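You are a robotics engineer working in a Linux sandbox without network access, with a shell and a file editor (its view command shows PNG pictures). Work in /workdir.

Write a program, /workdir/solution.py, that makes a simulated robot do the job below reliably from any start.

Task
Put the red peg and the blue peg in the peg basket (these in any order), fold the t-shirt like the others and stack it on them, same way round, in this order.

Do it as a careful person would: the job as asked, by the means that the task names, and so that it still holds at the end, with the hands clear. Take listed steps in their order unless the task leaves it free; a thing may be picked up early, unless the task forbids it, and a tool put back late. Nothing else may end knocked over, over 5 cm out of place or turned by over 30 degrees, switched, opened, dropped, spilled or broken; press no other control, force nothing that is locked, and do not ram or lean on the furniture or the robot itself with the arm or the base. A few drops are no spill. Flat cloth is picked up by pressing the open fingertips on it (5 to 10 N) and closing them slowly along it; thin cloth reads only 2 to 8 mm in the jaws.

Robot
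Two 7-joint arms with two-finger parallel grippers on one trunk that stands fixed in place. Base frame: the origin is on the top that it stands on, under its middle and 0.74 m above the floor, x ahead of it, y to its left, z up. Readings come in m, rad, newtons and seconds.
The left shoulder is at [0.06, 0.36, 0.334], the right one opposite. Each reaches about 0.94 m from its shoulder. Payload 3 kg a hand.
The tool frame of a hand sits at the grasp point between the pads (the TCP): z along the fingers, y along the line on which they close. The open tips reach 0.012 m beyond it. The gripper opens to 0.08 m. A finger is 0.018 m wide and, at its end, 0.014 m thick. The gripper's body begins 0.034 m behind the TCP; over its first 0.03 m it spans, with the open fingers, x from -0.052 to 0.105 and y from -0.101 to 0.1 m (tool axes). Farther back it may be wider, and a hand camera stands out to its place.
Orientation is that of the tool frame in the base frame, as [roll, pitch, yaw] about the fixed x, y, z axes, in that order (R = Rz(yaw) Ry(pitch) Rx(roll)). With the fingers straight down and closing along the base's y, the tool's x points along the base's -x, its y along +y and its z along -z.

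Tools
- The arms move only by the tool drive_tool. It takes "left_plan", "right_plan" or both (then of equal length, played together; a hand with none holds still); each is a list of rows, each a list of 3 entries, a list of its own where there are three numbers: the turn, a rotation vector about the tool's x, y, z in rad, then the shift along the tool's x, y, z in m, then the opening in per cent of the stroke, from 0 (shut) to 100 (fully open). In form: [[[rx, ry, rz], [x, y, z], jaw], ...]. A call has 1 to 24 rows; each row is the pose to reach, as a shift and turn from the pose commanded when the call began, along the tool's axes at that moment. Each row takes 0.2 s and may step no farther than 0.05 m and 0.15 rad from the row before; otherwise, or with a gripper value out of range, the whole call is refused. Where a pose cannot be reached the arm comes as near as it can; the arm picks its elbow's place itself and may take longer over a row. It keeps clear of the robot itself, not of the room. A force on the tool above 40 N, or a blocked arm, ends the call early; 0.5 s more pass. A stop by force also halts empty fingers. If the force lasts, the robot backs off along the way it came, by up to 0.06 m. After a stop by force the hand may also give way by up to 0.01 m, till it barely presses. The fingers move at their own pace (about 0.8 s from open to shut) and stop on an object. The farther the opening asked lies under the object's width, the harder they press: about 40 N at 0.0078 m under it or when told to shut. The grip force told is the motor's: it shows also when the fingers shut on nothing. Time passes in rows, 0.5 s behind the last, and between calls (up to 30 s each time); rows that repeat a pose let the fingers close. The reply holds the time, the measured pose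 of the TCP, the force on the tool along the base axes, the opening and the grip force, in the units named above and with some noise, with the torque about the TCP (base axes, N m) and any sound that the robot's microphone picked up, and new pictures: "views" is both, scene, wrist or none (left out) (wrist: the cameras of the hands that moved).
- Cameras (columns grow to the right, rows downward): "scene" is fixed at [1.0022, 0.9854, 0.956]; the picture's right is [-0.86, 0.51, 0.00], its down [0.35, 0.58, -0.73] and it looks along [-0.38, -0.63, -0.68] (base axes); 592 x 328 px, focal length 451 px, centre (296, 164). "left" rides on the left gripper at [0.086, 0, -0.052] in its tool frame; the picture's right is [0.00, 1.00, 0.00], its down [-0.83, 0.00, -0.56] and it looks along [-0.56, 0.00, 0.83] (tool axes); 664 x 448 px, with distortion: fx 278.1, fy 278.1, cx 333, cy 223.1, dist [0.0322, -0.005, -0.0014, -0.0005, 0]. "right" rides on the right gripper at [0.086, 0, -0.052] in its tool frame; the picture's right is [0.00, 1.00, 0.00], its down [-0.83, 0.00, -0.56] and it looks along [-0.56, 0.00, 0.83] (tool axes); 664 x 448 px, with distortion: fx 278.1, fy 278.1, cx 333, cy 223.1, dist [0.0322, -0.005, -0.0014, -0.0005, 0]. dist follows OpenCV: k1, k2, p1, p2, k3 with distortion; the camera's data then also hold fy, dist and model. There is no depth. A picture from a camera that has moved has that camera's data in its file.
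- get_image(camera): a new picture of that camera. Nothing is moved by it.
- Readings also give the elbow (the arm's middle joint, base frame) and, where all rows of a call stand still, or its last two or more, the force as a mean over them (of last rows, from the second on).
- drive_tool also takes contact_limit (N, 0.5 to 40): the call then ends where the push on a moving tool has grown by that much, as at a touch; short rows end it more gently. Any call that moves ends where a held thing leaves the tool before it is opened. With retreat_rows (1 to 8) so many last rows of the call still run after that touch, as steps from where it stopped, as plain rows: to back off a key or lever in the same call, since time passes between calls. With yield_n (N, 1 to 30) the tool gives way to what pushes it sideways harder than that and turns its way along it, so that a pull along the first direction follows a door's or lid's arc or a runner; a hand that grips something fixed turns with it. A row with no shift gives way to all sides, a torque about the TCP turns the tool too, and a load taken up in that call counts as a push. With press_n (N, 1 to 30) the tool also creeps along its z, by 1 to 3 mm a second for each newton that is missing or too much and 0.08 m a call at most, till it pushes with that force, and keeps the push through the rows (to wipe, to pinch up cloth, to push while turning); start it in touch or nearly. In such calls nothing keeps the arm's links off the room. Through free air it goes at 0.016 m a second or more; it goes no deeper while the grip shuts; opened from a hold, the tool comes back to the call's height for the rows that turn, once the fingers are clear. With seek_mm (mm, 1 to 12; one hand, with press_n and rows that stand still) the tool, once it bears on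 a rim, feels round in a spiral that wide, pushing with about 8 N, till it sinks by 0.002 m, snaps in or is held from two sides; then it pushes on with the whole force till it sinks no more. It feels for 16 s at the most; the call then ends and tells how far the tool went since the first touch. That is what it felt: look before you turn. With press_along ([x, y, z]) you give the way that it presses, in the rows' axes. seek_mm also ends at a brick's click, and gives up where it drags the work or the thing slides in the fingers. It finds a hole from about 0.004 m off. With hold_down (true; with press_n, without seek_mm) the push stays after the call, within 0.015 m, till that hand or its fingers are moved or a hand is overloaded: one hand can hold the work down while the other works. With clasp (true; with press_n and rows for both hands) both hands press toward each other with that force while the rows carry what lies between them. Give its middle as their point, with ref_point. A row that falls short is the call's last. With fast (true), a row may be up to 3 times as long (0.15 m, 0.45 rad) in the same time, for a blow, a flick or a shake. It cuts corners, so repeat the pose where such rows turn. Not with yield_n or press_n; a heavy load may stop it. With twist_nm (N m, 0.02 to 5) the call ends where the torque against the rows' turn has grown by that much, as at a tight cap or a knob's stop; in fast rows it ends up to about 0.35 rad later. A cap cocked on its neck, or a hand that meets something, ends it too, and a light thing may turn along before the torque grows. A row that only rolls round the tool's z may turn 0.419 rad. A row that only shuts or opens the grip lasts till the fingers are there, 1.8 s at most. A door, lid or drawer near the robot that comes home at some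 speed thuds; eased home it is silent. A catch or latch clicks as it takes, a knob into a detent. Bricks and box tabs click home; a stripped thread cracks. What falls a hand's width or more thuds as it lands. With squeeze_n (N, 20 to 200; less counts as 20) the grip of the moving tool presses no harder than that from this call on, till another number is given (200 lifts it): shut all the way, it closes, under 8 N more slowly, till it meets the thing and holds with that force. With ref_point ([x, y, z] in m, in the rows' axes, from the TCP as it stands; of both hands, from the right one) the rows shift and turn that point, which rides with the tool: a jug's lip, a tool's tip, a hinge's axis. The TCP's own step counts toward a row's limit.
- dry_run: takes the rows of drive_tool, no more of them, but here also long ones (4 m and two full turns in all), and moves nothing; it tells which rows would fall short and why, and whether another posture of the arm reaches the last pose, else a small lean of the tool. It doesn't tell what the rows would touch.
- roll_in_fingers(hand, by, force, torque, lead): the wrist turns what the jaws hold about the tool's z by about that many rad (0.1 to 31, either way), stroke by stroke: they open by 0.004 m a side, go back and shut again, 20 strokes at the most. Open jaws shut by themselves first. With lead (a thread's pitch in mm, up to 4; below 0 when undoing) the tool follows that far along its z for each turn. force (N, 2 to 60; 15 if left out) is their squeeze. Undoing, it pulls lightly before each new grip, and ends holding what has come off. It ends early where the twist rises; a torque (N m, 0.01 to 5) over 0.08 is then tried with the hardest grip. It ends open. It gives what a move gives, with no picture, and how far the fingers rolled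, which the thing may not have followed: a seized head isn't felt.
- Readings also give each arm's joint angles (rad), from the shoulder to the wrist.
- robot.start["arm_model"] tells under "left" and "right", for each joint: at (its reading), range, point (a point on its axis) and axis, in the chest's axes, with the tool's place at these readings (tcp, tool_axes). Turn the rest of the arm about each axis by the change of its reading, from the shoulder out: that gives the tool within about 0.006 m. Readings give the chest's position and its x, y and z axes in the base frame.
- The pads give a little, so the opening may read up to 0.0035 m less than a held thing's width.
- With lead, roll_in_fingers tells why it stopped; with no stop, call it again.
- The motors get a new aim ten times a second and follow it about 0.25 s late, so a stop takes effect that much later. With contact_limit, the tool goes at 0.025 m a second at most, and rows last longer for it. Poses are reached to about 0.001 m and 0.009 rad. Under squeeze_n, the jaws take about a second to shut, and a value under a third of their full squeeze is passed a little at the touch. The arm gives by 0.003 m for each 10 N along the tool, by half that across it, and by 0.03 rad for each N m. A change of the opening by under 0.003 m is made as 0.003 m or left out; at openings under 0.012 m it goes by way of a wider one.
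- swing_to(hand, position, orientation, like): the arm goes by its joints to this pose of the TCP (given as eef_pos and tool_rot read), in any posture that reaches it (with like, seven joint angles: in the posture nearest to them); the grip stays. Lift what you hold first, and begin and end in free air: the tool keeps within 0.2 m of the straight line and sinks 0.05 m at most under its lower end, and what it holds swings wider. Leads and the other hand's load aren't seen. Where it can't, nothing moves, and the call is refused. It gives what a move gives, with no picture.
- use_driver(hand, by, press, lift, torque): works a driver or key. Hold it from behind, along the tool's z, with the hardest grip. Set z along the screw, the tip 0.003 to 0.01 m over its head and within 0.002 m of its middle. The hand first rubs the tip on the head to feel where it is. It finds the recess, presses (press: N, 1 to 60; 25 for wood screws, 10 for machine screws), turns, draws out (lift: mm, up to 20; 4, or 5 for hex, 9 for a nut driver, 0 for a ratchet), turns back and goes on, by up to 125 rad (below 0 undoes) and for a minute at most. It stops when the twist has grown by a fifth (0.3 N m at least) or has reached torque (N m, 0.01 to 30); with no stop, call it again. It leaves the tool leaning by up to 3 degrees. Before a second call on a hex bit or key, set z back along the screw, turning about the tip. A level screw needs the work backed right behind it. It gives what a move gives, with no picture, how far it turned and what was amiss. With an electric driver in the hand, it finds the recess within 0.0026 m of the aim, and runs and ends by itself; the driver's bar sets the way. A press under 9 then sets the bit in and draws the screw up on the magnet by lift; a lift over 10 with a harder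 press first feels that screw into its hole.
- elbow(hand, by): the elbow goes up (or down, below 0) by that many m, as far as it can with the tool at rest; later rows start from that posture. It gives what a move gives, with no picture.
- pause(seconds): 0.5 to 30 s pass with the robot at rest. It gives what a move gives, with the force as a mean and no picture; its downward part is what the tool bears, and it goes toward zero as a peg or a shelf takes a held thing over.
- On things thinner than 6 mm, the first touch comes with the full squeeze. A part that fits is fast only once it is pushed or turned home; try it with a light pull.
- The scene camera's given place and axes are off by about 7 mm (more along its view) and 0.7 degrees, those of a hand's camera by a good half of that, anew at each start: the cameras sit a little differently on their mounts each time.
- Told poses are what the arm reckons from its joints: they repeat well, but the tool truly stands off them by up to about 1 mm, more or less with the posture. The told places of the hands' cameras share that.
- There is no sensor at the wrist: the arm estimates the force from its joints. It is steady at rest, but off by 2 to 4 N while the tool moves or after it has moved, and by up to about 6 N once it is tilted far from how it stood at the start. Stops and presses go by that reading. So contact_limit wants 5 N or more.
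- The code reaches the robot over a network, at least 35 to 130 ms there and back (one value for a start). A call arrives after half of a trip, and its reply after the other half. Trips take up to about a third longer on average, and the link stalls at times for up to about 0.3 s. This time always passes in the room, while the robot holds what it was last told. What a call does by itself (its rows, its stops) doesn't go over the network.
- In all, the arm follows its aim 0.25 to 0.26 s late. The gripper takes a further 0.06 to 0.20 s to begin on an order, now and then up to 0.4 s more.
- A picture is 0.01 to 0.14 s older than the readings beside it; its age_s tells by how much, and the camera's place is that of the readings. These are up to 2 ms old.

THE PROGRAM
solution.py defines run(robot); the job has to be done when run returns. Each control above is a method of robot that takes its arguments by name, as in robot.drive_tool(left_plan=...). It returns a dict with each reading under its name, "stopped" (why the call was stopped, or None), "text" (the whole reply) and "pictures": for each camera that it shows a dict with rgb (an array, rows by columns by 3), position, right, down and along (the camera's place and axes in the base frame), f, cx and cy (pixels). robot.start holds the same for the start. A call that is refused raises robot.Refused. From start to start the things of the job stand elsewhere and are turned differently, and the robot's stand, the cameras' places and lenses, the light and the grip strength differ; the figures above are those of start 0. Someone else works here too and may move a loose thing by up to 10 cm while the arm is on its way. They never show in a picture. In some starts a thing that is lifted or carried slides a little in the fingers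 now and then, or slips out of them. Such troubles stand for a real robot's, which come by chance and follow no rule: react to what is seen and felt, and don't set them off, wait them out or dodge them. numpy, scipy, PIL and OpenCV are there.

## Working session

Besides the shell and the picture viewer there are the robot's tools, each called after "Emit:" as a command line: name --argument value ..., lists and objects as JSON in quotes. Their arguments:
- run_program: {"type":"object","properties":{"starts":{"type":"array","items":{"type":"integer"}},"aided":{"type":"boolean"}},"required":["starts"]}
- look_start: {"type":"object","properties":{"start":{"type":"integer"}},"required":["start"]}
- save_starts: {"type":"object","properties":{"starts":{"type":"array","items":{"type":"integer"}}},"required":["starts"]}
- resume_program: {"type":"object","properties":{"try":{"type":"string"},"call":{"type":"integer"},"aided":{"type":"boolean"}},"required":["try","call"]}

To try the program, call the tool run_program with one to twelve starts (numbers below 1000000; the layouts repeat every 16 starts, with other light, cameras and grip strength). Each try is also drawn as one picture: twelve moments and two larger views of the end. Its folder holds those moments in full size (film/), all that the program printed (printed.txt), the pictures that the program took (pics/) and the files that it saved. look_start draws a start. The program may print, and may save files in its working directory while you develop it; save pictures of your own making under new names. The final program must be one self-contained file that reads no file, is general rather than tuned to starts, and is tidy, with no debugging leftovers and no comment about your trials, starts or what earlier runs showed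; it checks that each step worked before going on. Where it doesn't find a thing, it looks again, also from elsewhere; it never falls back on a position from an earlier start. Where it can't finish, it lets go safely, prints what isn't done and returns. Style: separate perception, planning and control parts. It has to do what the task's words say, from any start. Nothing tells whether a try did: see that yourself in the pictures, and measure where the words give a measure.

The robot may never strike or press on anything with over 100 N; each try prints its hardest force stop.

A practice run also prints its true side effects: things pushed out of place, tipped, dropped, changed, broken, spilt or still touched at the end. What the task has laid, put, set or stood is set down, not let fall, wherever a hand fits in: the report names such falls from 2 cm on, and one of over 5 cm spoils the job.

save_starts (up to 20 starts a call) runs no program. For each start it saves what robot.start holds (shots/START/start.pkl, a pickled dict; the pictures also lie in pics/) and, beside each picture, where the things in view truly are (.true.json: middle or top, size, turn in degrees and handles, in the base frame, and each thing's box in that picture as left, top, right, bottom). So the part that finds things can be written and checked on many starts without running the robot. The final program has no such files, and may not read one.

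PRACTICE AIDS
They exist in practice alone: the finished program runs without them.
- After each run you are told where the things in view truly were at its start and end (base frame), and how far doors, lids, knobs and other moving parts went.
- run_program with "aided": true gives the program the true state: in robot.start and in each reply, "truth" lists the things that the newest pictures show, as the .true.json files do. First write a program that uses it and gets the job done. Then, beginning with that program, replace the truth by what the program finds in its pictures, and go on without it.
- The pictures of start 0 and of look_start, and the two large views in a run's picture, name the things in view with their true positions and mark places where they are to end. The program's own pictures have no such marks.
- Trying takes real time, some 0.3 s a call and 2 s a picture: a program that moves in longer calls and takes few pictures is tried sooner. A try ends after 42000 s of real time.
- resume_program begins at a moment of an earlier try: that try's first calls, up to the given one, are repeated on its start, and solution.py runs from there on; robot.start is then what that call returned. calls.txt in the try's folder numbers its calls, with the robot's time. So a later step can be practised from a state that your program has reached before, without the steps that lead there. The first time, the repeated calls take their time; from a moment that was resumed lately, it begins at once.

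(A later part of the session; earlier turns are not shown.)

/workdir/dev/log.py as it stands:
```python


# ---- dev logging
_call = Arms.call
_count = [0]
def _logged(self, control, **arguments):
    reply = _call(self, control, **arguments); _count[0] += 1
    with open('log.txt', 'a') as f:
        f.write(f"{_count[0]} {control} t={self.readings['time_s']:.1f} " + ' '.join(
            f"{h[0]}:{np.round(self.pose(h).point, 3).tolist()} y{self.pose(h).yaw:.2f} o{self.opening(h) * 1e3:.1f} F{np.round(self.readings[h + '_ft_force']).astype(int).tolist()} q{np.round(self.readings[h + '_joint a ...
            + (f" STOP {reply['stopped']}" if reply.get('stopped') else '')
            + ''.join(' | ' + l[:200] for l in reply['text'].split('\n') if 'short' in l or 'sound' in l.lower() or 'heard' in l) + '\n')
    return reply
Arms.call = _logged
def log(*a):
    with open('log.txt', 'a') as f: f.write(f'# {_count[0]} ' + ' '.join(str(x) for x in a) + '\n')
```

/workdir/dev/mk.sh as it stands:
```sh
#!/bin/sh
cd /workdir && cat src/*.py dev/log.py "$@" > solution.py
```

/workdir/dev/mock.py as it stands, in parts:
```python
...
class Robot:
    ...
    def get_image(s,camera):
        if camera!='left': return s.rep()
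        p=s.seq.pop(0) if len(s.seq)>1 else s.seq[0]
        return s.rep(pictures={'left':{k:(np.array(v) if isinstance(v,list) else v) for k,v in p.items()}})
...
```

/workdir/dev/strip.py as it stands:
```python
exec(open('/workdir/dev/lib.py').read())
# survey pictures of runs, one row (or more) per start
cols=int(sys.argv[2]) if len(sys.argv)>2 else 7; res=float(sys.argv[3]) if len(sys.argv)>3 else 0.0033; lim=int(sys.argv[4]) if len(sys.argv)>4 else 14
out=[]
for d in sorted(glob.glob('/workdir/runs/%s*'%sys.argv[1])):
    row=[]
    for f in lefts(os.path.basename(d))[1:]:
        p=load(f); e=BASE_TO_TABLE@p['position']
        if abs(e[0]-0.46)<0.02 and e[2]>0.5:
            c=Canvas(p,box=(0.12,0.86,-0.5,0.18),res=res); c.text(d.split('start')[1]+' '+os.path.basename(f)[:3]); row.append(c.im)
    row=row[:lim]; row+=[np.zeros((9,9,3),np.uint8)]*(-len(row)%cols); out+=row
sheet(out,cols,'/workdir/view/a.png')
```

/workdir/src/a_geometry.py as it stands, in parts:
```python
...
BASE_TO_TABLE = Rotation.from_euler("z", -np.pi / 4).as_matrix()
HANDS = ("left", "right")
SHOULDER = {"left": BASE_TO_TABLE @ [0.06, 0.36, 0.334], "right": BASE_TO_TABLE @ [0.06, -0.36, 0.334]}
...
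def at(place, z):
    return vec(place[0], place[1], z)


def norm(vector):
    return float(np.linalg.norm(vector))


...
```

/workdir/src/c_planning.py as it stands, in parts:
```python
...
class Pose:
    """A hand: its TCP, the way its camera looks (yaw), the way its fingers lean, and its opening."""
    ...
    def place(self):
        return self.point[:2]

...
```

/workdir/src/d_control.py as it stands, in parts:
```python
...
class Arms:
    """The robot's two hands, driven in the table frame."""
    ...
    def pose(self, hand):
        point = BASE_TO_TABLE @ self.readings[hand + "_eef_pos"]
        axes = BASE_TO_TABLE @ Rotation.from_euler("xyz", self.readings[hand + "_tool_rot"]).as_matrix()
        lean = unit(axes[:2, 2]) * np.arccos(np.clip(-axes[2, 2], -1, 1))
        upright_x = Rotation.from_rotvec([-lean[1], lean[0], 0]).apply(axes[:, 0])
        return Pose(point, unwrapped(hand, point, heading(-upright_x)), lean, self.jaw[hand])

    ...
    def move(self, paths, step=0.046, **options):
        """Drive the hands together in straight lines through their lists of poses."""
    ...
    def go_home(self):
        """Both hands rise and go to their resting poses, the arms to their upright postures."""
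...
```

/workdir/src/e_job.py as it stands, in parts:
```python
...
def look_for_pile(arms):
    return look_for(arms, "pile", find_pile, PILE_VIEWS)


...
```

View /workdir/view/a.png

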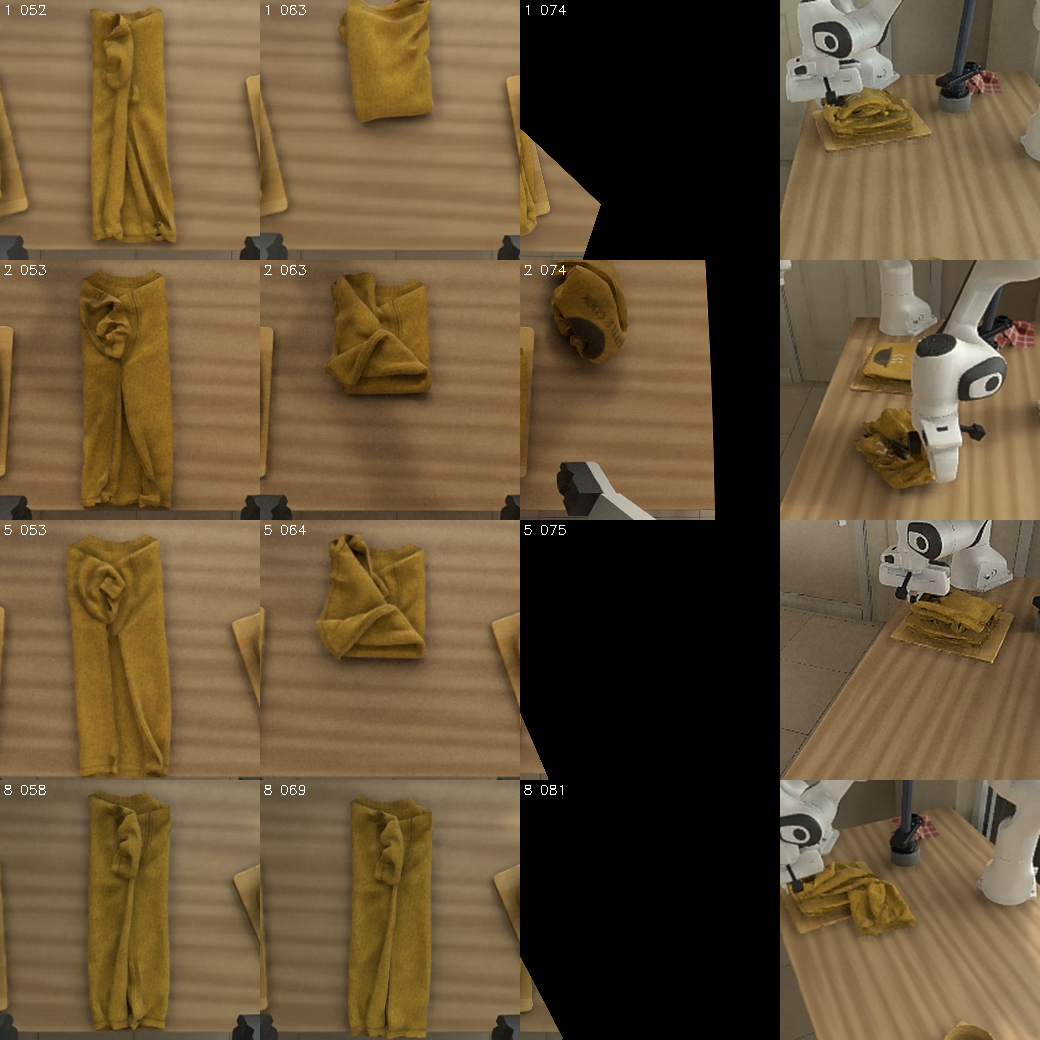

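```bash
cd /workdir; grep -m3 -B2 'setback' runs/013_start36/log.txt | cut -c1-420; grep '^#' runs/013_start36/log.txt | grep -v misfit | awk '{$1="";print}' | cut -c1-75 | uniq -f1 -c | sed -n 3,60p | head -60; grep STOP runs/013_start36/log.txt | grep -v 'changed by' | cut -c1-330 | head -3
```

```text
29 get_image t=41.4 l:[0.849,-0.336,0.118] y-1.25 o44.5 F[0,0,1] q[-0.0,1.3,0.1,0.5,-0.2,1.5,-0.4] r:[0.101,-0.601,0.3] y-0.79 o80.0 F[-2,2,0] q[0.2,-0.3,-0.2,2.5,-0.1,1.0,0.1]
30 drive_tool t=43.0 l:[0.85,-0.336,0.11] y-1.23 o39.5 F[0,0,-1] q[-0.0,1.3,0.1,0.5,-0.2,1.5,-0.4] r:[0.101,-0.601,0.3] y-0.79 o80.0 F[-1,1,0] q[0.2,-0.3,-0.2,2.5,-0.1,1.0,0.1] | left hand out of reach, approached as far as the arm can: row 1 (row 1: the arm is stretched; short by 0.01 m and 0.017 rad)
# 30 setback the left hand fell short of its goal
--
34 get_image t=48.0 l:[0.855,-0.338,0.11] y-1.23 o44.5 F[0,0,0] q[0.0,1.3,-0.0,0.5,-0.1,1.4,-0.4] r:[0.101,-0.6,0.3] y-0.79 o80.0 F[-2,1,0] q[0.2,-0.3,-0.2,2.5,-0.1,1.0,0.1]
35 drive_tool t=49.5 l:[0.855,-0.339,0.099] y-1.23 o39.5 F[0,0,1] q[0.0,1.3,-0.0,0.5,-0.0,1.4,-0.4] r:[0.101,-0.601,0.3] y-0.79 o80.0 F[-2,1,0] q[0.2,-0.3,-0.2,2.5,-0.1,1.0,0.1] | left hand out of reach, approached as far as the arm can: row 1 (row 1: the arm is stretched; short by 0.012 m and 0.017 rad)
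# 35 setback the left hand fell short of its goal
--
37 get_image t=51.6 l:[0.761,-0.302,0.239] y-1.57 o79.5 F[1,0,0] q[0.2,1.0,-0.1,0.7,-0.3,1.9,-0.7] r:[0.101,-0.601,0.3] y-0.79 o80.0 F[-3,2,1] q[0.2,-0.3,-0.2,2.5,-0.1,1.0,0.1]
38 drive_tool t=53.9 l:[0.842,-0.336,0.125] y-1.28 o44.5 F[0,-1,1] q[0.0,1.3,-0.0,0.5,-0.1,1.5,-0.5] r:[0.101,-0.601,0.3] y-0.79 o80.0 F[-3,1,1] q[0.2,-0.3,-0.2,2.5,-0.1,1.0,0.1] | left hand out of reach, approached as far as the arm can: row 5 (row 5: the arm is stretched; short by 0.035 m and 0.122 rad)
# 38 setback the left hand fell short of its goal
      8  30 setback the left hand fell short of its goal
      1  61 look None 0 0 0
      1  67 look heap 0 0 0
      1  77 look line 1 0 0
      1  87 look line 2 0 0
      1  98 look line 3 0 0
      1  108 look diagonal 3 0 0
      1  118 look sleeves 3 0 0
      1  128 look diagonal 3 0 0
      1  138 look sleeves 3 0 0
      1  138 placed False Frame(origin=array([ 0.45713275, -0.33799458]), angle=np.
      1  148 look hem 3 1 0
      1  148 placed True Frame(origin=array([ 0.45098658, -0.44797259]), angle=np.f
      1  169 look hem 3 3 0
      1  169 placed True Frame(origin=array([ 0.44996368, -0.44420831]), angle=np.f
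      1  179 look hem 3 4 0
      1  179 placed True Frame(origin=array([ 0.44329704, -0.46135125]), angle=np.f
      1  189 look hem 3 5 0
      1  189 placed True Frame(origin=array([ 0.44840232, -0.45474282]), angle=np.f
      1  199 look line 4 0 0
      1  209 look diagonal 4 0 0
      1  219 look sleeves 4 0 0
      1  219 placed False Frame(origin=array([ 0.44535986, -0.33056564]), angle=np.
      1  229 look hem 4 1 0
      1  229 placed True Frame(origin=array([ 0.46161421, -0.44221902]), angle=np.f
      1  239 look hem 4 2 0
      1  239 placed True Frame(origin=array([ 0.45721729, -0.44596432]), angle=np.f
      1  250 look hem 4 3 0
      1  250 placed True Frame(origin=array([ 0.45704935, -0.44801029]), angle=np.f
      1  260 look hem 4 4 0
      1  260 placed True Frame(origin=array([ 0.45710086, -0.44789956]), angle=np.f
      1  270 look hem 4 5 0
      1  270 placed True Frame(origin=array([ 0.45663561, -0.44710689]), angle=np.f
      1  280 look line 5 0 0
      1  290 look diagonal 5 0 0
      1  300 look sleeves 5 0 0
      1  300 placed False Frame(origin=array([ 0.65791061, -0.13851596]), angle=np.
      1  309 setback the shirt could not be spread out
162 drive_tool t=345.5 l:[0.34,-0.163,0.019] y-0.78 o38.0 F[0,-1,4] q[0.5,0.3,0.1,2.7,-0.5,0.1,1.0] r:[0.56,-0.379,0.016] y2.36 o15.2 F[-1,2,2] q[0.4,1.3,0.4,1.0,-0.5,1.0,-2.3] STOP stopped in row 1 (left hand): the force on the tool passed its limit at 54 N (the readings are from after the stop); the commanded pose is now the m
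```

```bash
cd /workdir; python dev/strip.py 013_start36 8 0.0042 26; python - <<'E'
from PIL import Image
a=Image.open('/workdir/view/a.png'); b=Image.open('/workdir/runs/009_start1/pics/074_left.png').convert('RGB').crop((150,40,510,360)); 
c=Image.new('RGB',(a.width,a.height+170)); c.paste(a,(0,0)); c.paste(b,(a.width-720,c.height-320)); c.paste(Image.open('/workdir/runs/009_start5/pics/075_left.png').convert('RGB').crop((150,40,510,360)),(a.width-360,c.height-320)); c.save('/workdir/view/a.png')
E
grep 'misfit\|placed' runs/013_start36/log.txt | sed 's/Frame.*uneven/uneven/' | cut -c1-80 | sed -n 9,30p
```

```text
# 138 misfit 0.064 area 0.111 length 0.497 None
# 138 placed False uneven 0.131
# 148 misfit 0.053 area 0.159 length 0.54 [ 0.44854762 -0.16184762]
# 148 placed True uneven 0.008
# 169 misfit 0.071 area 0.14 length 0.503 None
# 169 placed True uneven 0.038
# 179 misfit 0.066 area 0.146 length 0.514 None
# 179 placed True uneven 0.029
# 189 misfit 0.057 area 0.148 length 0.543 None
# 189 placed True uneven 0.049
# 199 misfit 0.194 area 0.057 length 0.457 None
# 209 misfit 0.219 area 0.064 length 0.456 None
# 219 misfit 0.101 area 0.097 length 0.46 None
# 219 placed False uneven 0.139
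# 229 misfit 0.065 area 0.144 length 0.516 None
# 229 placed True uneven 0.051
# 239 misfit 0.06 area 0.14 length 0.508 None
# 239 placed True uneven 0.055
# 250 misfit 0.059 area 0.139 length 0.51 None
# 250 placed True uneven 0.059
# 260 misfit 0.061 area 0.143 length 0.515 None
# 260 placed True uneven 0.043
```

View /workdir/view/a.png

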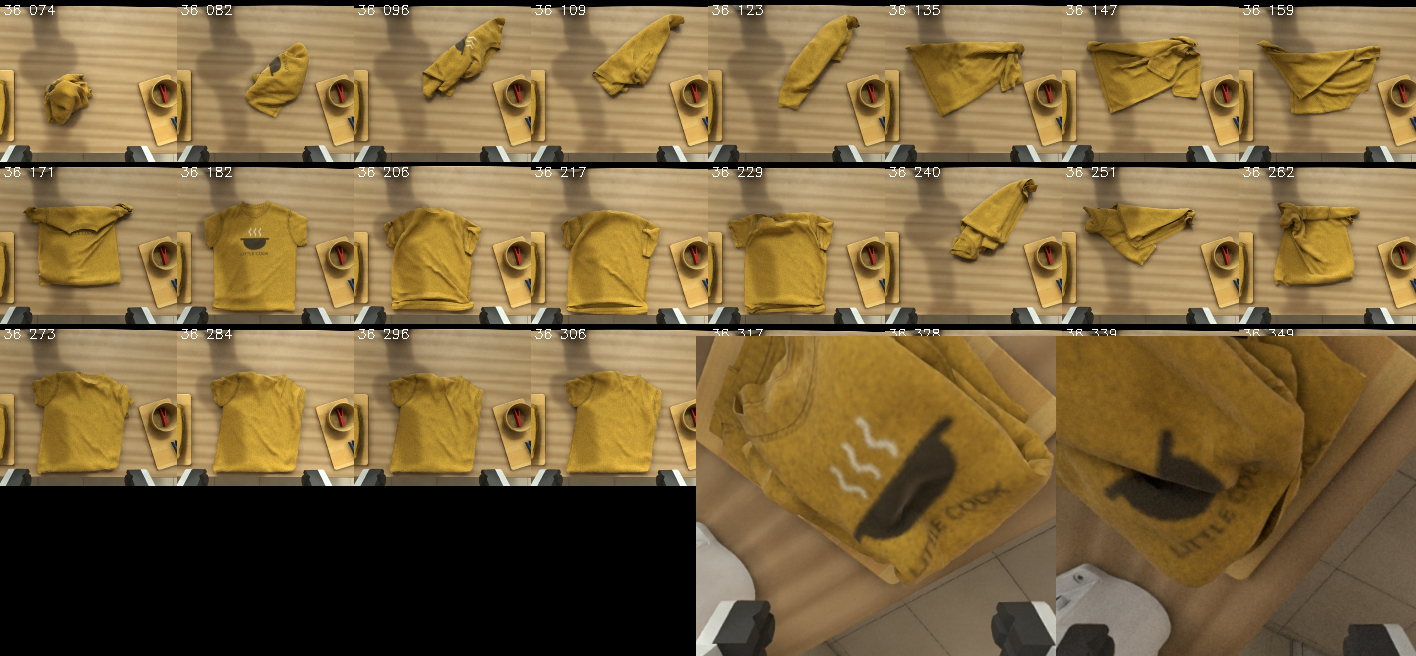

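```bash
cd /workdir
cat > dev/r2.py <<'E'
def run(robot):
    arms = Arms(robot); arms.go_home()
    pile = look_for_pile(arms)[1]; print('pile', pile.origin.round(3), round(np.degrees(pile.angle)))
    def pair(a, c, z, lam, mu):
        lean = -lam * pile.across + mu * pile.along
        return {'left': [Pose(at(pile.place(a, c + 0.08), z), pile.angle - np.pi / 2 - np.pi, lean, 0.)],
                'right': [Pose(at(pile.place(a, c - 0.075), z), pile.angle - np.pi / 2, lean, 0.)]}
    for lam, mu in ((0.45, 0.3), (0.65, 0.45)):
        try:
            arms.move(pair(0.05, 0.3, 0.33, 0.0, 0.0))
            for a, z in ((0.115, 0.3), (0.02, 0.2), (-0.07, 0.11), (-0.112, 0.075)):
                goal = pair(a, 0, z, lam, mu)
                try: arms.move(goal, step=0.03)
                except Setback as s: print(s)
                r = arms.readings
                print(lam, a, 'r', round(norm(goal['right'][0].place - SHOULDER['right'][:2]), 3), 'err', [round(norm(arms.pose(h).point - goal[h][0].point), 3) for h in HANDS],
                      np.round(r['right_joint angles'], 1).tolist(), 'elb', (BASE_TO_TABLE @ r['right_elbow']).round(2).tolist())
            robot.get_image(camera='scene')
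            arms.move(pair(-0.1, 0.12, 0.16, lam, mu))
        except Setback as s: print(s)
        arms.go_home()
E
sh dev/mk.sh dev/r2.py
```

```text
(no output)
```

Emit:
run_program --starts '[3,4,9]' --aided true

```text
start 3: the program ran to its end; ended at 36 s after 15 calls; force stops 0; side effects: none; picture: runs/014_start3/film.png
truly, at the start (base frame, m): red peg middle [0.767, 0.295, 0.018], turned 53.0 degrees; peg basket top [0.663, 0.398, 0.015], turned -123.0 degrees; blue peg middle [0.8, 0.346, 0.018], turned 62.0 degrees; yellow t-shirt middle [0.473, 0.121, 0.035], its own corners (two of the hem, then the upper outer ends) [[0.419, 0.181, 0.002], [0.486, 0.141, 0.001], [0.415, 0.04, 0.001], [0.482, 0.216, 0.003]], the middle of its top edge [0.5, 0.019, 0.002], 17% lying open; peg basket middle [0.663, 0.398, 0.033], turned -123.0 degrees; peg board middle [0.72, 0.361, 0.005], turned 57.0 degrees
truly, at the end (base frame, m): red peg middle [0.767, 0.295, 0.018], turned 53.0 degrees; peg basket top [0.663, 0.398, 0.015], turned -123.0 degrees; blue peg middle [0.8, 0.346, 0.018], turned 62.0 degrees; yellow t-shirt middle [0.473, 0.121, 0.035], its own corners (two of the hem, then the upper outer ends) [[0.419, 0.181, 0.002], [0.486, 0.141, 0.001], [0.415, 0.04, 0.001], [0.482, 0.216, 0.003]], the middle of its top edge [0.5, 0.019, 0.002], 17% lying open; folded yellow t-shirt middle [0.209, -0.16, 0.041], turned 22.0 degrees
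pile [ 0.036 -0.262] 67
the left hand fell short of its goal
0.65 0.115 r 0.282 err [0.002, 0.001] [1.2, -0.7, -0.2, 2.9, 0.6, 1.3, 0.4] elb [-0.34, -0.37, 0.63]
0.65 0.02 r 0.205 err [0.001, 0.0] [0.5, -0.6, 0.2, 3.0, 0.7, 1.4, -0.2] elb [-0.31, -0.24, 0.64]
0.65 -0.07 r 0.151 err [0.001, 0.001] [-0.6, -0.4, 1.2, 3.0, 0.8, 1.3, -0.7] elb [-0.15, -0.18, 0.63]
0.65 -0.112 r 0.14 err [0.001, 0.001] [-1.0, -0.1, 1.3, 3.0, 0.5, 1.0, -0.6] elb [-0.13, -0.31, 0.65]

start 4: the program ran to its end; ended at 38 s after 14 calls; force stops 0; side effects: none; picture: runs/014_start4/film.png
truly, at the start (base frame, m): red peg middle [0.826, 0.315, 0.018], turned 58.0 degrees; peg basket top [0.713, 0.407, 0.015], turned -118.0 degrees; blue peg middle [0.854, 0.368, 0.018], turned 67.0 degrees; yellow t-shirt middle [0.446, 0.119, 0.035], its own corners (two of the hem, then the upper outer ends) [[0.5, 0.059, 0.002], [0.434, 0.1, 0.001], [0.504, 0.201, 0.001], [0.438, 0.025, 0.003]], the middle of its top edge [0.419, 0.221, 0.002], 17% lying open; peg basket middle [0.713, 0.407, 0.033], turned -118.0 degrees; peg board middle [0.773, 0.376, 0.005], turned 62.0 degrees
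truly, at the end (base frame, m): red peg middle [0.826, 0.315, 0.018], turned 58.0 degrees; peg basket top [0.713, 0.407, 0.015], turned -118.0 degrees; blue peg middle [0.854, 0.368, 0.018], turned 67.0 degrees; yellow t-shirt middle [0.446, 0.119, 0.035], its own corners (two of the hem, then the upper outer ends) [[0.5, 0.059, 0.002], [0.434, 0.1, 0.001], [0.504, 0.201, 0.001], [0.438, 0.025, 0.003]], the middle of its top edge [0.419, 0.221, 0.002], 17% lying open; folded yellow t-shirt middle [0.234, -0.152, 0.041], turned 46.0 degrees; folded yellow t-shirt middle [0.224, -0.149, 0.02], turned 44.0 degrees; shirt board middle [0.228, -0.15, 0.005], turned 45.0 degrees
pile [ 0.063 -0.265] 90
the left hand fell short of its goal
0.65 0.115 r 0.248 err [0.001, 0.001] [0.6, -0.6, 0.3, 2.7, 0.6, 1.7, -0.1] elb [-0.33, -0.26, 0.64]
0.65 0.02 r 0.207 err [0.001, 0.001] [0.5, -0.4, 0.2, 2.9, 0.4, 1.4, -0.4] elb [-0.25, -0.27, 0.66]
0.65 -0.07 r 0.204 err [0.001, 0.0] [0.3, -0.0, 0.1, 2.8, 0.2, 1.1, -0.5] elb [-0.14, -0.32, 0.65]
0.65 -0.112 r 0.215 err [0.001, 0.0] [0.3, 0.1, 0.1, 2.8, 0.1, 1.0, -0.6] elb [-0.1, -0.35, 0.64]

start 9: the program ran to its end; ended at 55 s after 23 calls; force stops 0; side effects: none; picture: runs/014_start9/film.png
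truly, at the start (base frame, m): red peg middle [0.746, 0.296, 0.018], turned 27.0 degrees; peg basket top [0.696, 0.433, 0.015], turned -148.0 degrees; blue peg middle [0.797, 0.327, 0.018], turned 36.0 degrees; yellow t-shirt middle [0.458, 0.105, 0.037], its own corners (two of the hem, then the upper outer ends) [[0.419, 0.048, 0.002], [0.429, 0.1, 0.002], [0.529, 0.189, 0.001], [0.493, 0.05, 0.005]], the middle of its top edge [0.487, 0.124, 0.058], 17% lying open; folded yellow t-shirt middle [0.246, -0.099, 0.041], turned 53.0 degrees; peg basket middle [0.696, 0.433, 0.033], turned -148.0 degrees; folded yellow t-shirt middle [0.231, -0.098, 0.02], turned 50.0 degrees; shirt board middle [0.24, -0.098, 0.005], turned 51.0 degrees
truly, at the end (base frame, m): red peg middle [0.746, 0.296, 0.018], turned 27.0 degrees; blue peg middle [0.797, 0.327, 0.018], turned 36.0 degrees; yellow t-shirt middle [0.458, 0.105, 0.037], its own corners (two of the hem, then the upper outer ends) [[0.419, 0.048, 0.002], [0.429, 0.1, 0.002], [0.529, 0.189, 0.001], [0.493, 0.05, 0.005]], the middle of its top edge [0.487, 0.124, 0.058], 17% lying open; folded yellow t-shirt middle [0.246, -0.099, 0.041], turned 53.0 degrees
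pile [ 0.105 -0.249] 96
0.45 0.115 r 0.277 err [0.001, 0.001] [1.0, -0.6, 0.1, 2.7, 0.4, 1.5, 0.0] elb [-0.32, -0.3, 0.64]
0.45 0.02 r 0.248 err [0.001, 0.001] [0.8, -0.4, 0.0, 2.8, 0.3, 1.2, -0.2] elb [-0.26, -0.3, 0.66]
0.45 -0.07 r 0.252 err [0.001, 0.001] [0.7, -0.1, -0.1, 2.8, 0.2, 0.9, -0.4] elb [-0.16, -0.31, 0.66]
0.45 -0.112 r 0.265 err [0.001, 0.001] [0.6, 0.1, -0.1, 2.8, 0.1, 0.8, -0.5] elb [-0.11, -0.33, 0.64]
0.65 0.115 r 0.277 err [0.001, 0.002] [0.9, -0.4, 0.1, 2.6, 0.5, 1.6, -0.1] elb [-0.27, -0.3, 0.66]
0.65 0.02 r 0.248 err [0.001, 0.001] [0.8, -0.2, -0.0, 2.7, 0.3, 1.4, -0.3] elb [-0.2, -0.3, 0.66]
0.65 -0.07 r 0.252 err [0.001, 0.001] [0.7, 0.1, -0.1, 2.7, 0.2, 1.2, -0.5] elb [-0.1, -0.32, 0.64]
0.65 -0.112 r 0.265 err [0.001, 0.001] [0.6, 0.2, -0.2, 2.6, 0.2, 1.1, -0.6] elb [-0.07, -0.33, 0.62]
```

```bash
cd /workdir && wc -l src/*.py && ls dev runs
```

```text
   93 src/a_geometry.py
  305 src/b_perception.py
  246 src/c_planning.py
  155 src/d_control.py
  386 src/e_job.py
 1185 total
dev:
base.py
ctl.py
e1.py
e2.py
e3.py
e4.py
e5.py
e6.py
e7.py
e8.py
ends.py
last.py
lib.py
log.py
mk.sh
mock.py
pics.py
pinches.py
r1.py
r2.py
reach.py
strip.py
tops.py
var.py
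vis.py

runs:
002_start6
003_start6
004_start6
005_start6
006_start10
006_start3
006_start6
006_start9
007_start10
008_start16
008_start17
008_start18
008_start19
008_start20
008_start21
008_start23
008_start24
008_start25
008_start27
008_start28
008_start29
009_start1
009_start2
009_start5
009_start8
010_start10
011_start10
012_start32
012_start33
012_start37
012_start41
013_start35
013_start36
013_start43
013_start44
014_start3
014_start4
014_start9
```

```bash
cd /workdir && cat src/a_geometry.py src/c_planning.py
```

```text
"""Put two pegs in their basket, fold a t-shirt and stack it on the folded ones.

Everything is reckoned in the table frame: u runs along the table's front edge from the pile to
the peg tray, v from that edge toward the robot, z up from the table top.
"""
import contextlib
import itertools
from dataclasses import dataclass, field, replace

import cv2
import numpy as np
from scipy import ndimage, optimize, signal
from scipy.spatial.transform import Rotation

# ======================================================================================
# Geometry and sizes (m, rad)
# ======================================================================================

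BASE_TO_TABLE = Rotation.from_euler("z", -np.pi / 4).as_matrix()
HANDS = ("left", "right")
SHOULDER = {"left": BASE_TO_TABLE @ [0.06, 0.36, 0.334], "right": BASE_TO_TABLE @ [0.06, -0.36, 0.334]}
FRONT_EDGE = -0.46
OPEN = 0.08

HEM_WIDTH, SHIRT_LENGTH = 0.345, 0.465
FOLDED_WIDTH, FOLDED_LENGTH = 0.215, 0.244
PILE_TOP = 0.051
BOARD_WIDTH, BOARD_LENGTH = 0.25, 0.3
PRINT_FROM_COLLAR = 0.188
BASKET_RADIUS, BASKET_RIM, BASKET_FLOOR = 0.057, 0.056, 0.015
PEG_MIDDLE = 0.019


def vec(*values):
    return np.array(values, float)


def at(place, z):
    return vec(place[0], place[1], z)


def norm(vector):
    return float(np.linalg.norm(vector))


def unit(vector):
    return np.asarray(vector, float) / (norm(vector) + 1e-12)


def heading(vector):
    return float(np.arctan2(vector[1], vector[0]))


def direction(angle):
    return vec(np.cos(angle), np.sin(angle))


def perp(vector):
    return vec(-vector[1], vector[0])


def wrap(angle):
    return (angle + np.pi) % (2 * np.pi) - np.pi


@dataclass
class Frame:
    """Level axes of a garment: a runs toward the collar, b to the right of that."""
    origin: np.ndarray
    angle: float

    @property
    def along(self):
        return direction(self.angle)

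    @property
    def across(self):
        return -perp(self.along)

    def place(self, a, b):
        return self.origin + np.multiply.outer(a, self.along) + np.multiply.outer(b, self.across)

    def local(self, places):
        return (places - self.origin) @ self.along, (places - self.origin) @ self.across

    def encloses(self, places, length, width):
        a, b = self.local(places)
        return (np.abs(a) < length / 2) & (np.abs(b) < width / 2)

    def corners(self, length, width):
        return self.place(vec(-1, -1, 1, 1) * length / 2, vec(-1, 1, 1, -1) * width / 2)


# ======================================================================================
# Planning
# ======================================================================================

TWIST_MIDDLE = {"left": -np.pi / 4, "right": np.pi / 4}
TWIST_RANGE = 2.6
HAND_BODY = np.array([(x, y, -0.036) for x in (-0.035, 0.0, 0.035) for y in np.linspace(-0.101, 0.101, 9)]
                     + [(x, y, -0.034) for x in (-0.052, 0.07, 0.105) for y in (-0.03, 0.03)])
FINGER_BACK = np.array([(x, y, z) for x in (-0.01, 0.01) for y, z in ((0.014, 0.012), (0.03, -0.008), (0.048, -0.024))])


@dataclass
class Pose:
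    """A hand: its TCP, the way its camera looks (yaw), the way its fingers lean, and its opening."""
    point: np.ndarray
    yaw: float
    lean: np.ndarray = field(default_factory=lambda: np.zeros(2))
    jaw: float = OPEN

    @property
    def place(self):
        return self.point[:2]

    def axes(self):
        c, s = direction(self.yaw)
        tilt = Rotation.from_rotvec([self.lean[1], -self.lean[0], 0]).as_matrix()
        return tilt @ np.array([[-c, -s, 0], [-s, c, 0], [0, 0, -1.0]])

    def toward(self, goal, part):
        return Pose(self.point + (goal.point - self.point) * part, self.yaw + (goal.yaw - self.yaw) * part,
                    self.lean + (goal.lean - self.lean) * part, goal.jaw)

    def but(self, **changes):
        return replace(self, **changes)

    def at_height(self, z):
        return self.but(point=at(self.point, z))

    def above(self, z):
        return self.at_height(max(z, self.point[2]))

    def shifted(self, way, dz=0.0):
        return self.but(point=self.point + at(way, dz))


def hand_underside(jaw):
    """Points of the hand that may meet something first, in the tool's axes."""
    finger = FINGER_BACK + [0, jaw / 2, 0]
    return np.vstack([HAND_BODY, finger, finger * [1, -1, 1]])


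def within_workspace(hand, place):
    """Whether the arm works at this place with its elbow up and clear of the mast at the origin."""
    shoulder = SHOULDER[hand][:2]
    way, radius = unit(place - shoulder), norm(place - shoulder)
    nearest = shoulder + np.clip(-shoulder @ way, 0, radius) * way
    return radius > 0.31 and norm(nearest) > 0.125


def azimuth(hand, place):
    return heading(place[:2] - SHOULDER[hand][:2])


def easy_yaw(hand, place):
    """The yaw that puts the wrist's last joint in the middle of its range."""
    return azimuth(hand, place) + TWIST_MIDDLE[hand]


def unwrapped(hand, place, yaw):
    return easy_yaw(hand, place) + wrap(yaw - easy_yaw(hand, place))


def stretch(hand, point, outward_lean):
    """The distance from shoulder to wrist with the fingers leaning that much away from the shoulder."""
    offset = point - SHOULDER[hand]
    c, s = direction(outward_lean)
    return float(np.hypot(norm(offset[:2]) - 0.21 * s - 0.088 * c, offset[2] + 0.21 * c - 0.088 * s))


def reaching(hand, point, yaw, jaw=0.0):
    """A pose in the air that leans outward no more than the arm's length asks."""
    lean = next((t for t in np.arange(0, 1.3, 0.02) if stretch(hand, point, t) <= 0.68), 1.3)
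    middle = easy_yaw(hand, point)
    return Pose(point, float(np.clip(yaw, middle - TWIST_RANGE, middle + TWIST_RANGE)),
                lean * direction(azimuth(hand, point)), jaw)


def viewpoint(place, height, yaw=-np.pi / 2):
    """The pose in which the hand's camera looks straight down on a place."""
    pose = Pose(np.zeros(3), yaw, -0.597 * direction(yaw))
    return pose.but(point=at(place, height) - pose.axes() @ [0.086, 0, -0.052])


SURVEY = viewpoint(vec(0.46, -0.27), 0.55)
RIGHT_REST = Pose(vec(0.1, -0.6, 0.3), -np.pi / 4)
RIGHT_AWAY = Pose(vec(-0.1, -0.7, 0.35), -np.pi / 4)
HOMES = {"left": (SURVEY, [0.5, 0.4, 0.0, 1.1, 0.0, 2.2, 0.0]),
         "right": (RIGHT_REST, [0.0, -0.3, 0.0, 2.5, 0.0, 1.0, 0.0])}
PILE_VIEWS = [viewpoint(vec(0.14, -0.25), 0.45), viewpoint(vec(0.2, -0.3), 0.55), viewpoint(vec(0.08, -0.3), 0.4)]
TRAY_VIEWS = [viewpoint(vec(0.76, -0.26), 0.33), viewpoint(vec(0.7, -0.3), 0.48), viewpoint(vec(0.7, -0.05), 0.45)]
TURNED_VIEWS = [viewpoint(vec(0.66, -0.2), 0.52, 0.6), viewpoint(vec(0.76, -0.22), 0.26, 0.7)]
SHIRT_VIEWS = [viewpoint(vec(0.5, -0.12), 0.6), viewpoint(vec(0.3, -0.3), 0.58)]
LONG_LAY = [vec(0.38, -0.34, 0.58), vec(0.7, 0.035, 0.06), vec(0.73, 0.07, 0.035)]
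SHORT_LAY = [vec(0.4, -0.31, 0.46), vec(0.6, -0.085, 0.07), vec(0.63, -0.05, 0.035)]
HEM_LINE = -0.445


@dataclass
class Room:
    """What stands on the table and is to be kept clear of."""
    pile: Frame
    basket: np.ndarray

    @property
    def middle(self):
        """The u at which the shirt is spread, between the pile and the basket."""
        pile_end = self.pile.corners(FOLDED_LENGTH, FOLDED_WIDTH)[:, 0].max()
        return float(np.clip(pile_end + 0.23, 0.45, 0.47))

    def clearance(self, pose):
        """How far the hand stays above the pile, the basket and the robot's own feet."""
        points = pose.point + hand_underside(pose.jaw) @ pose.axes().T
        places = points[:, :2]
        tops = np.where(self.pile.encloses(places, FOLDED_LENGTH + 0.024, FOLDED_WIDTH + 0.024), PILE_TOP, -1.0)
        tops[np.linalg.norm(places - self.basket, axis=1) < BASKET_RADIUS + 0.012] = BASKET_RIM
        tops[np.linalg.norm(places, axis=1) < 0.075] = 1.0
        tops[np.linalg.norm(places - SHOULDER["left"][:2], axis=1) < 0.13] = 1.0
        return float((points[:, 2] - tops).min())

    def on_board(self, pose):
        tips = pose.place + np.outer([-1, 1], perp(direction(pose.yaw))) * (pose.jaw / 2 + 0.014)
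        return self.pile.encloses(tips, BOARD_LENGTH + 0.02, BOARD_WIDTH + 0.02).any()

    def pinch_pose(self, hand, place, closing, jaw, yaw_near=None, freedom=np.pi / 2):
        """A pose with both fingertips on the table, closing as nearly along `closing` as reach and room allow."""
        if not within_workspace(hand, place):
            return None
        easy = easy_yaw(hand, place)
        yaw_near = easy if yaw_near is None else yaw_near
        twist_range = TWIST_RANGE if norm(place - SHOULDER[hand][:2]) > 0.4 else 1.7
        outward = direction(azimuth(hand, place))
        options = []
        for turn, side in itertools.product(np.linspace(-freedom, freedom, 9), (-np.pi / 2, np.pi / 2)):
            yaw = unwrapped(hand, place, heading(closing) + side + turn)
            if abs(yaw - easy) < twist_range:
                cost = 2 * abs(turn) + 0.3 * abs(yaw - yaw_near) + 1.5 * self.on_board(Pose(at(place, 0), yaw, jaw=jaw))
                options += [(cost + 2 * abs(tilt) + 4 * abs(roll), yaw, tilt, roll)
                            for tilt in np.linspace(-0.6, 0.6, 25) for roll in (0.0, -0.06, 0.06, -0.12, 0.12)]
        for _, yaw, tilt, roll in sorted(options):
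            pose = Pose(at(place, 0.0125 * np.cos(tilt) + 0.007 * abs(np.sin(tilt)) + 0.01 * abs(roll)), yaw,
                        tilt * direction(yaw) + roll * perp(direction(yaw)), jaw)
            if stretch(hand, pose.point, pose.lean @ outward) < 0.705 and self.clearance(pose) > 0.003:
                return pose
        return None

    def tip_grip(self, hand, shirt, tip, bite, turn=0.0):
        """A pinch at a corner of the outline, for a hand that is to turn by `turn` afterwards."""
        inward = shirt.inward(tip)
        place = np.maximum(tip + bite * inward, vec(-1, FRONT_EDGE + 0.012))
        return self.pinch_pose(hand, place, perp(inward), 0.055, easy_yaw(hand, place) - turn / 2)

    def tip_grips(self, shirt, tips, bite):
        return share_out(tips, lambda hand, tip, turn: self.tip_grip(hand, shirt, tip, bite, turn))

    def corner_grip(self, hand, place, closing, turn):
        return self.pinch_pose(hand, place, closing, 0.045, azimuth(hand, place) + 0.3 - turn / 2, 0.8)

    def hem_grips(self, shirt, hem):
        sides = shirt.sides(hem, 0.015, 0.04) + vec(0.014, -0.014)
        corners = [hem.place(shirt.extent(hem, b - 0.008, b + 0.008)[0] + 0.008, b) for b in sides]
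        return share_out(corners, lambda hand, place, turn: self.corner_grip(hand, place, hem.along, turn))


def share_out(places, grip_at):
    """Grips of the two hands at two places, shared so that the arms get there; None if they cannot."""
    for left, right in sorted(itertools.permutations(places), key=lambda pair: (pair[1] - pair[0]) @ vec(1, 0.6)):
        angle = heading(left - right)
        if -1.05 < angle < 2.0:
            grips = {"left": grip_at("left", left, -angle), "right": grip_at("right", right, -angle)}
            if all(grips.values()):
                return grips
    return None


def line_of(grips):
    """Middle, heading (from the right hand to the left) and length of the line between two grips."""
    across = grips["left"].place - grips["right"].place
    return grips["right"].place + across / 2, heading(across), norm(across)


def carry_line(grips, stations):
    """Paths on which two hands keep their distance through stations of (u, v, z, heading)."""
    middle, start, span = line_of(grips)
    stations = np.array([(*middle, 0.06, start), *stations], float)
    steps = [stations[0]]
    for here, there in zip(stations, stations[1:]):
        count = int(abs(there[3] - here[3]) / 0.4) + 1
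        steps += [here + (there - here) * (k + 1) / count for k in range(count)]
    return {hand: [reaching(hand, at(step[:2] + sign * span / 2 * direction(step[3]), step[2]),
                            grips[hand].yaw + step[3] - start) for step in steps]
            for hand, sign in zip(HANDS, (1, -1))}


def side_fold(room, shirt, hem, side, hands):
    """Grips at the cuff (left hand) and the hem's corner (right hand), and how far each is laid over."""
    out = side * hem.across
    a, b = hem.local(shirt.border)
    cuff = shirt.border[np.argmax(np.where((a > 0.26) & (a < 0.4), side * b - 0.4 * np.abs(a - 0.325), -1))]
    corner = hem.place(0.024, shirt.sides(hem, 0.012, 0.035)[(side + 1) // 2])
    grips, travels = {}, {}
    for hand, edge, line in (("left", cuff, 0.105), ("right", corner, 0.101)):
        if hand in hands:
            grip = room.pinch_pose(hand, edge - 0.004 * out, out, 0.028, freedom=0.5)
            if grip is None or norm(grip.lean) > 0.3:
                grip = room.pinch_pose(hand, edge - 0.01 * out, hem.along, 0.03, freedom=0.8)
            if grip is None:
                return None, None
            bite = grip.jaw / 2 * abs(perp(direction(grip.yaw)) @ out) + 0.009 * abs(direction(grip.yaw) @ out)
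            grips[hand] = grip
            travels[hand] = -out * (2 * ((grip.place - hem.origin) @ out - line) - bite - 0.015)
            log('side', side, hand, np.round(hem.local(edge), 3), round(grip.yaw, 2), grip.lean.round(2), travels[hand].round(3))  #DEV
    return grips, travels


def half_fold(room, strip, frame):
    """Grips at both corners of the strip's hem, and how far they are laid over to end under the collar."""
    sides = strip.sides(frame, 0.015, 0.05)
    sideways = (strip.sides(frame, 0.33, 0.41).mean() - sides.mean()) * frame.across
    collar = strip.extent(frame, -0.07, 0.07)[1]
    reach = max(np.ptp(sides) / 2 - 0.022, 0.075)
    grips, travels = {}, {}
    for hand, b, yaw in (("right", sides.mean() - reach, 0.0), ("left", sides.mean() + reach, -np.pi)):
        a = strip.extent(frame, b - 0.008, b + 0.008)[0] + 0.006
        grips[hand] = room.pinch_pose(hand, frame.place(a, b), frame.along, 0.04, yaw, 0.2)
        travels[hand] = (collar - 0.06 - a) * frame.along + sideways
    return grips, travels


def fold_arc(grip, travel, rise, end_height, count):
    """The path on which a pinched edge is laid over by `travel`."""
    angles = np.linspace(0, np.pi, count + 1)[1:]
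    heights = grip.point[2] + (end_height - grip.point[2]) * angles / np.pi + rise * norm(travel) / 2 * np.sin(angles)
    return [grip.but(point=at(grip.place + travel * (1 - np.cos(angle)) / 2, z), jaw=0.0)
            for angle, z in zip(angles, heights)]
```

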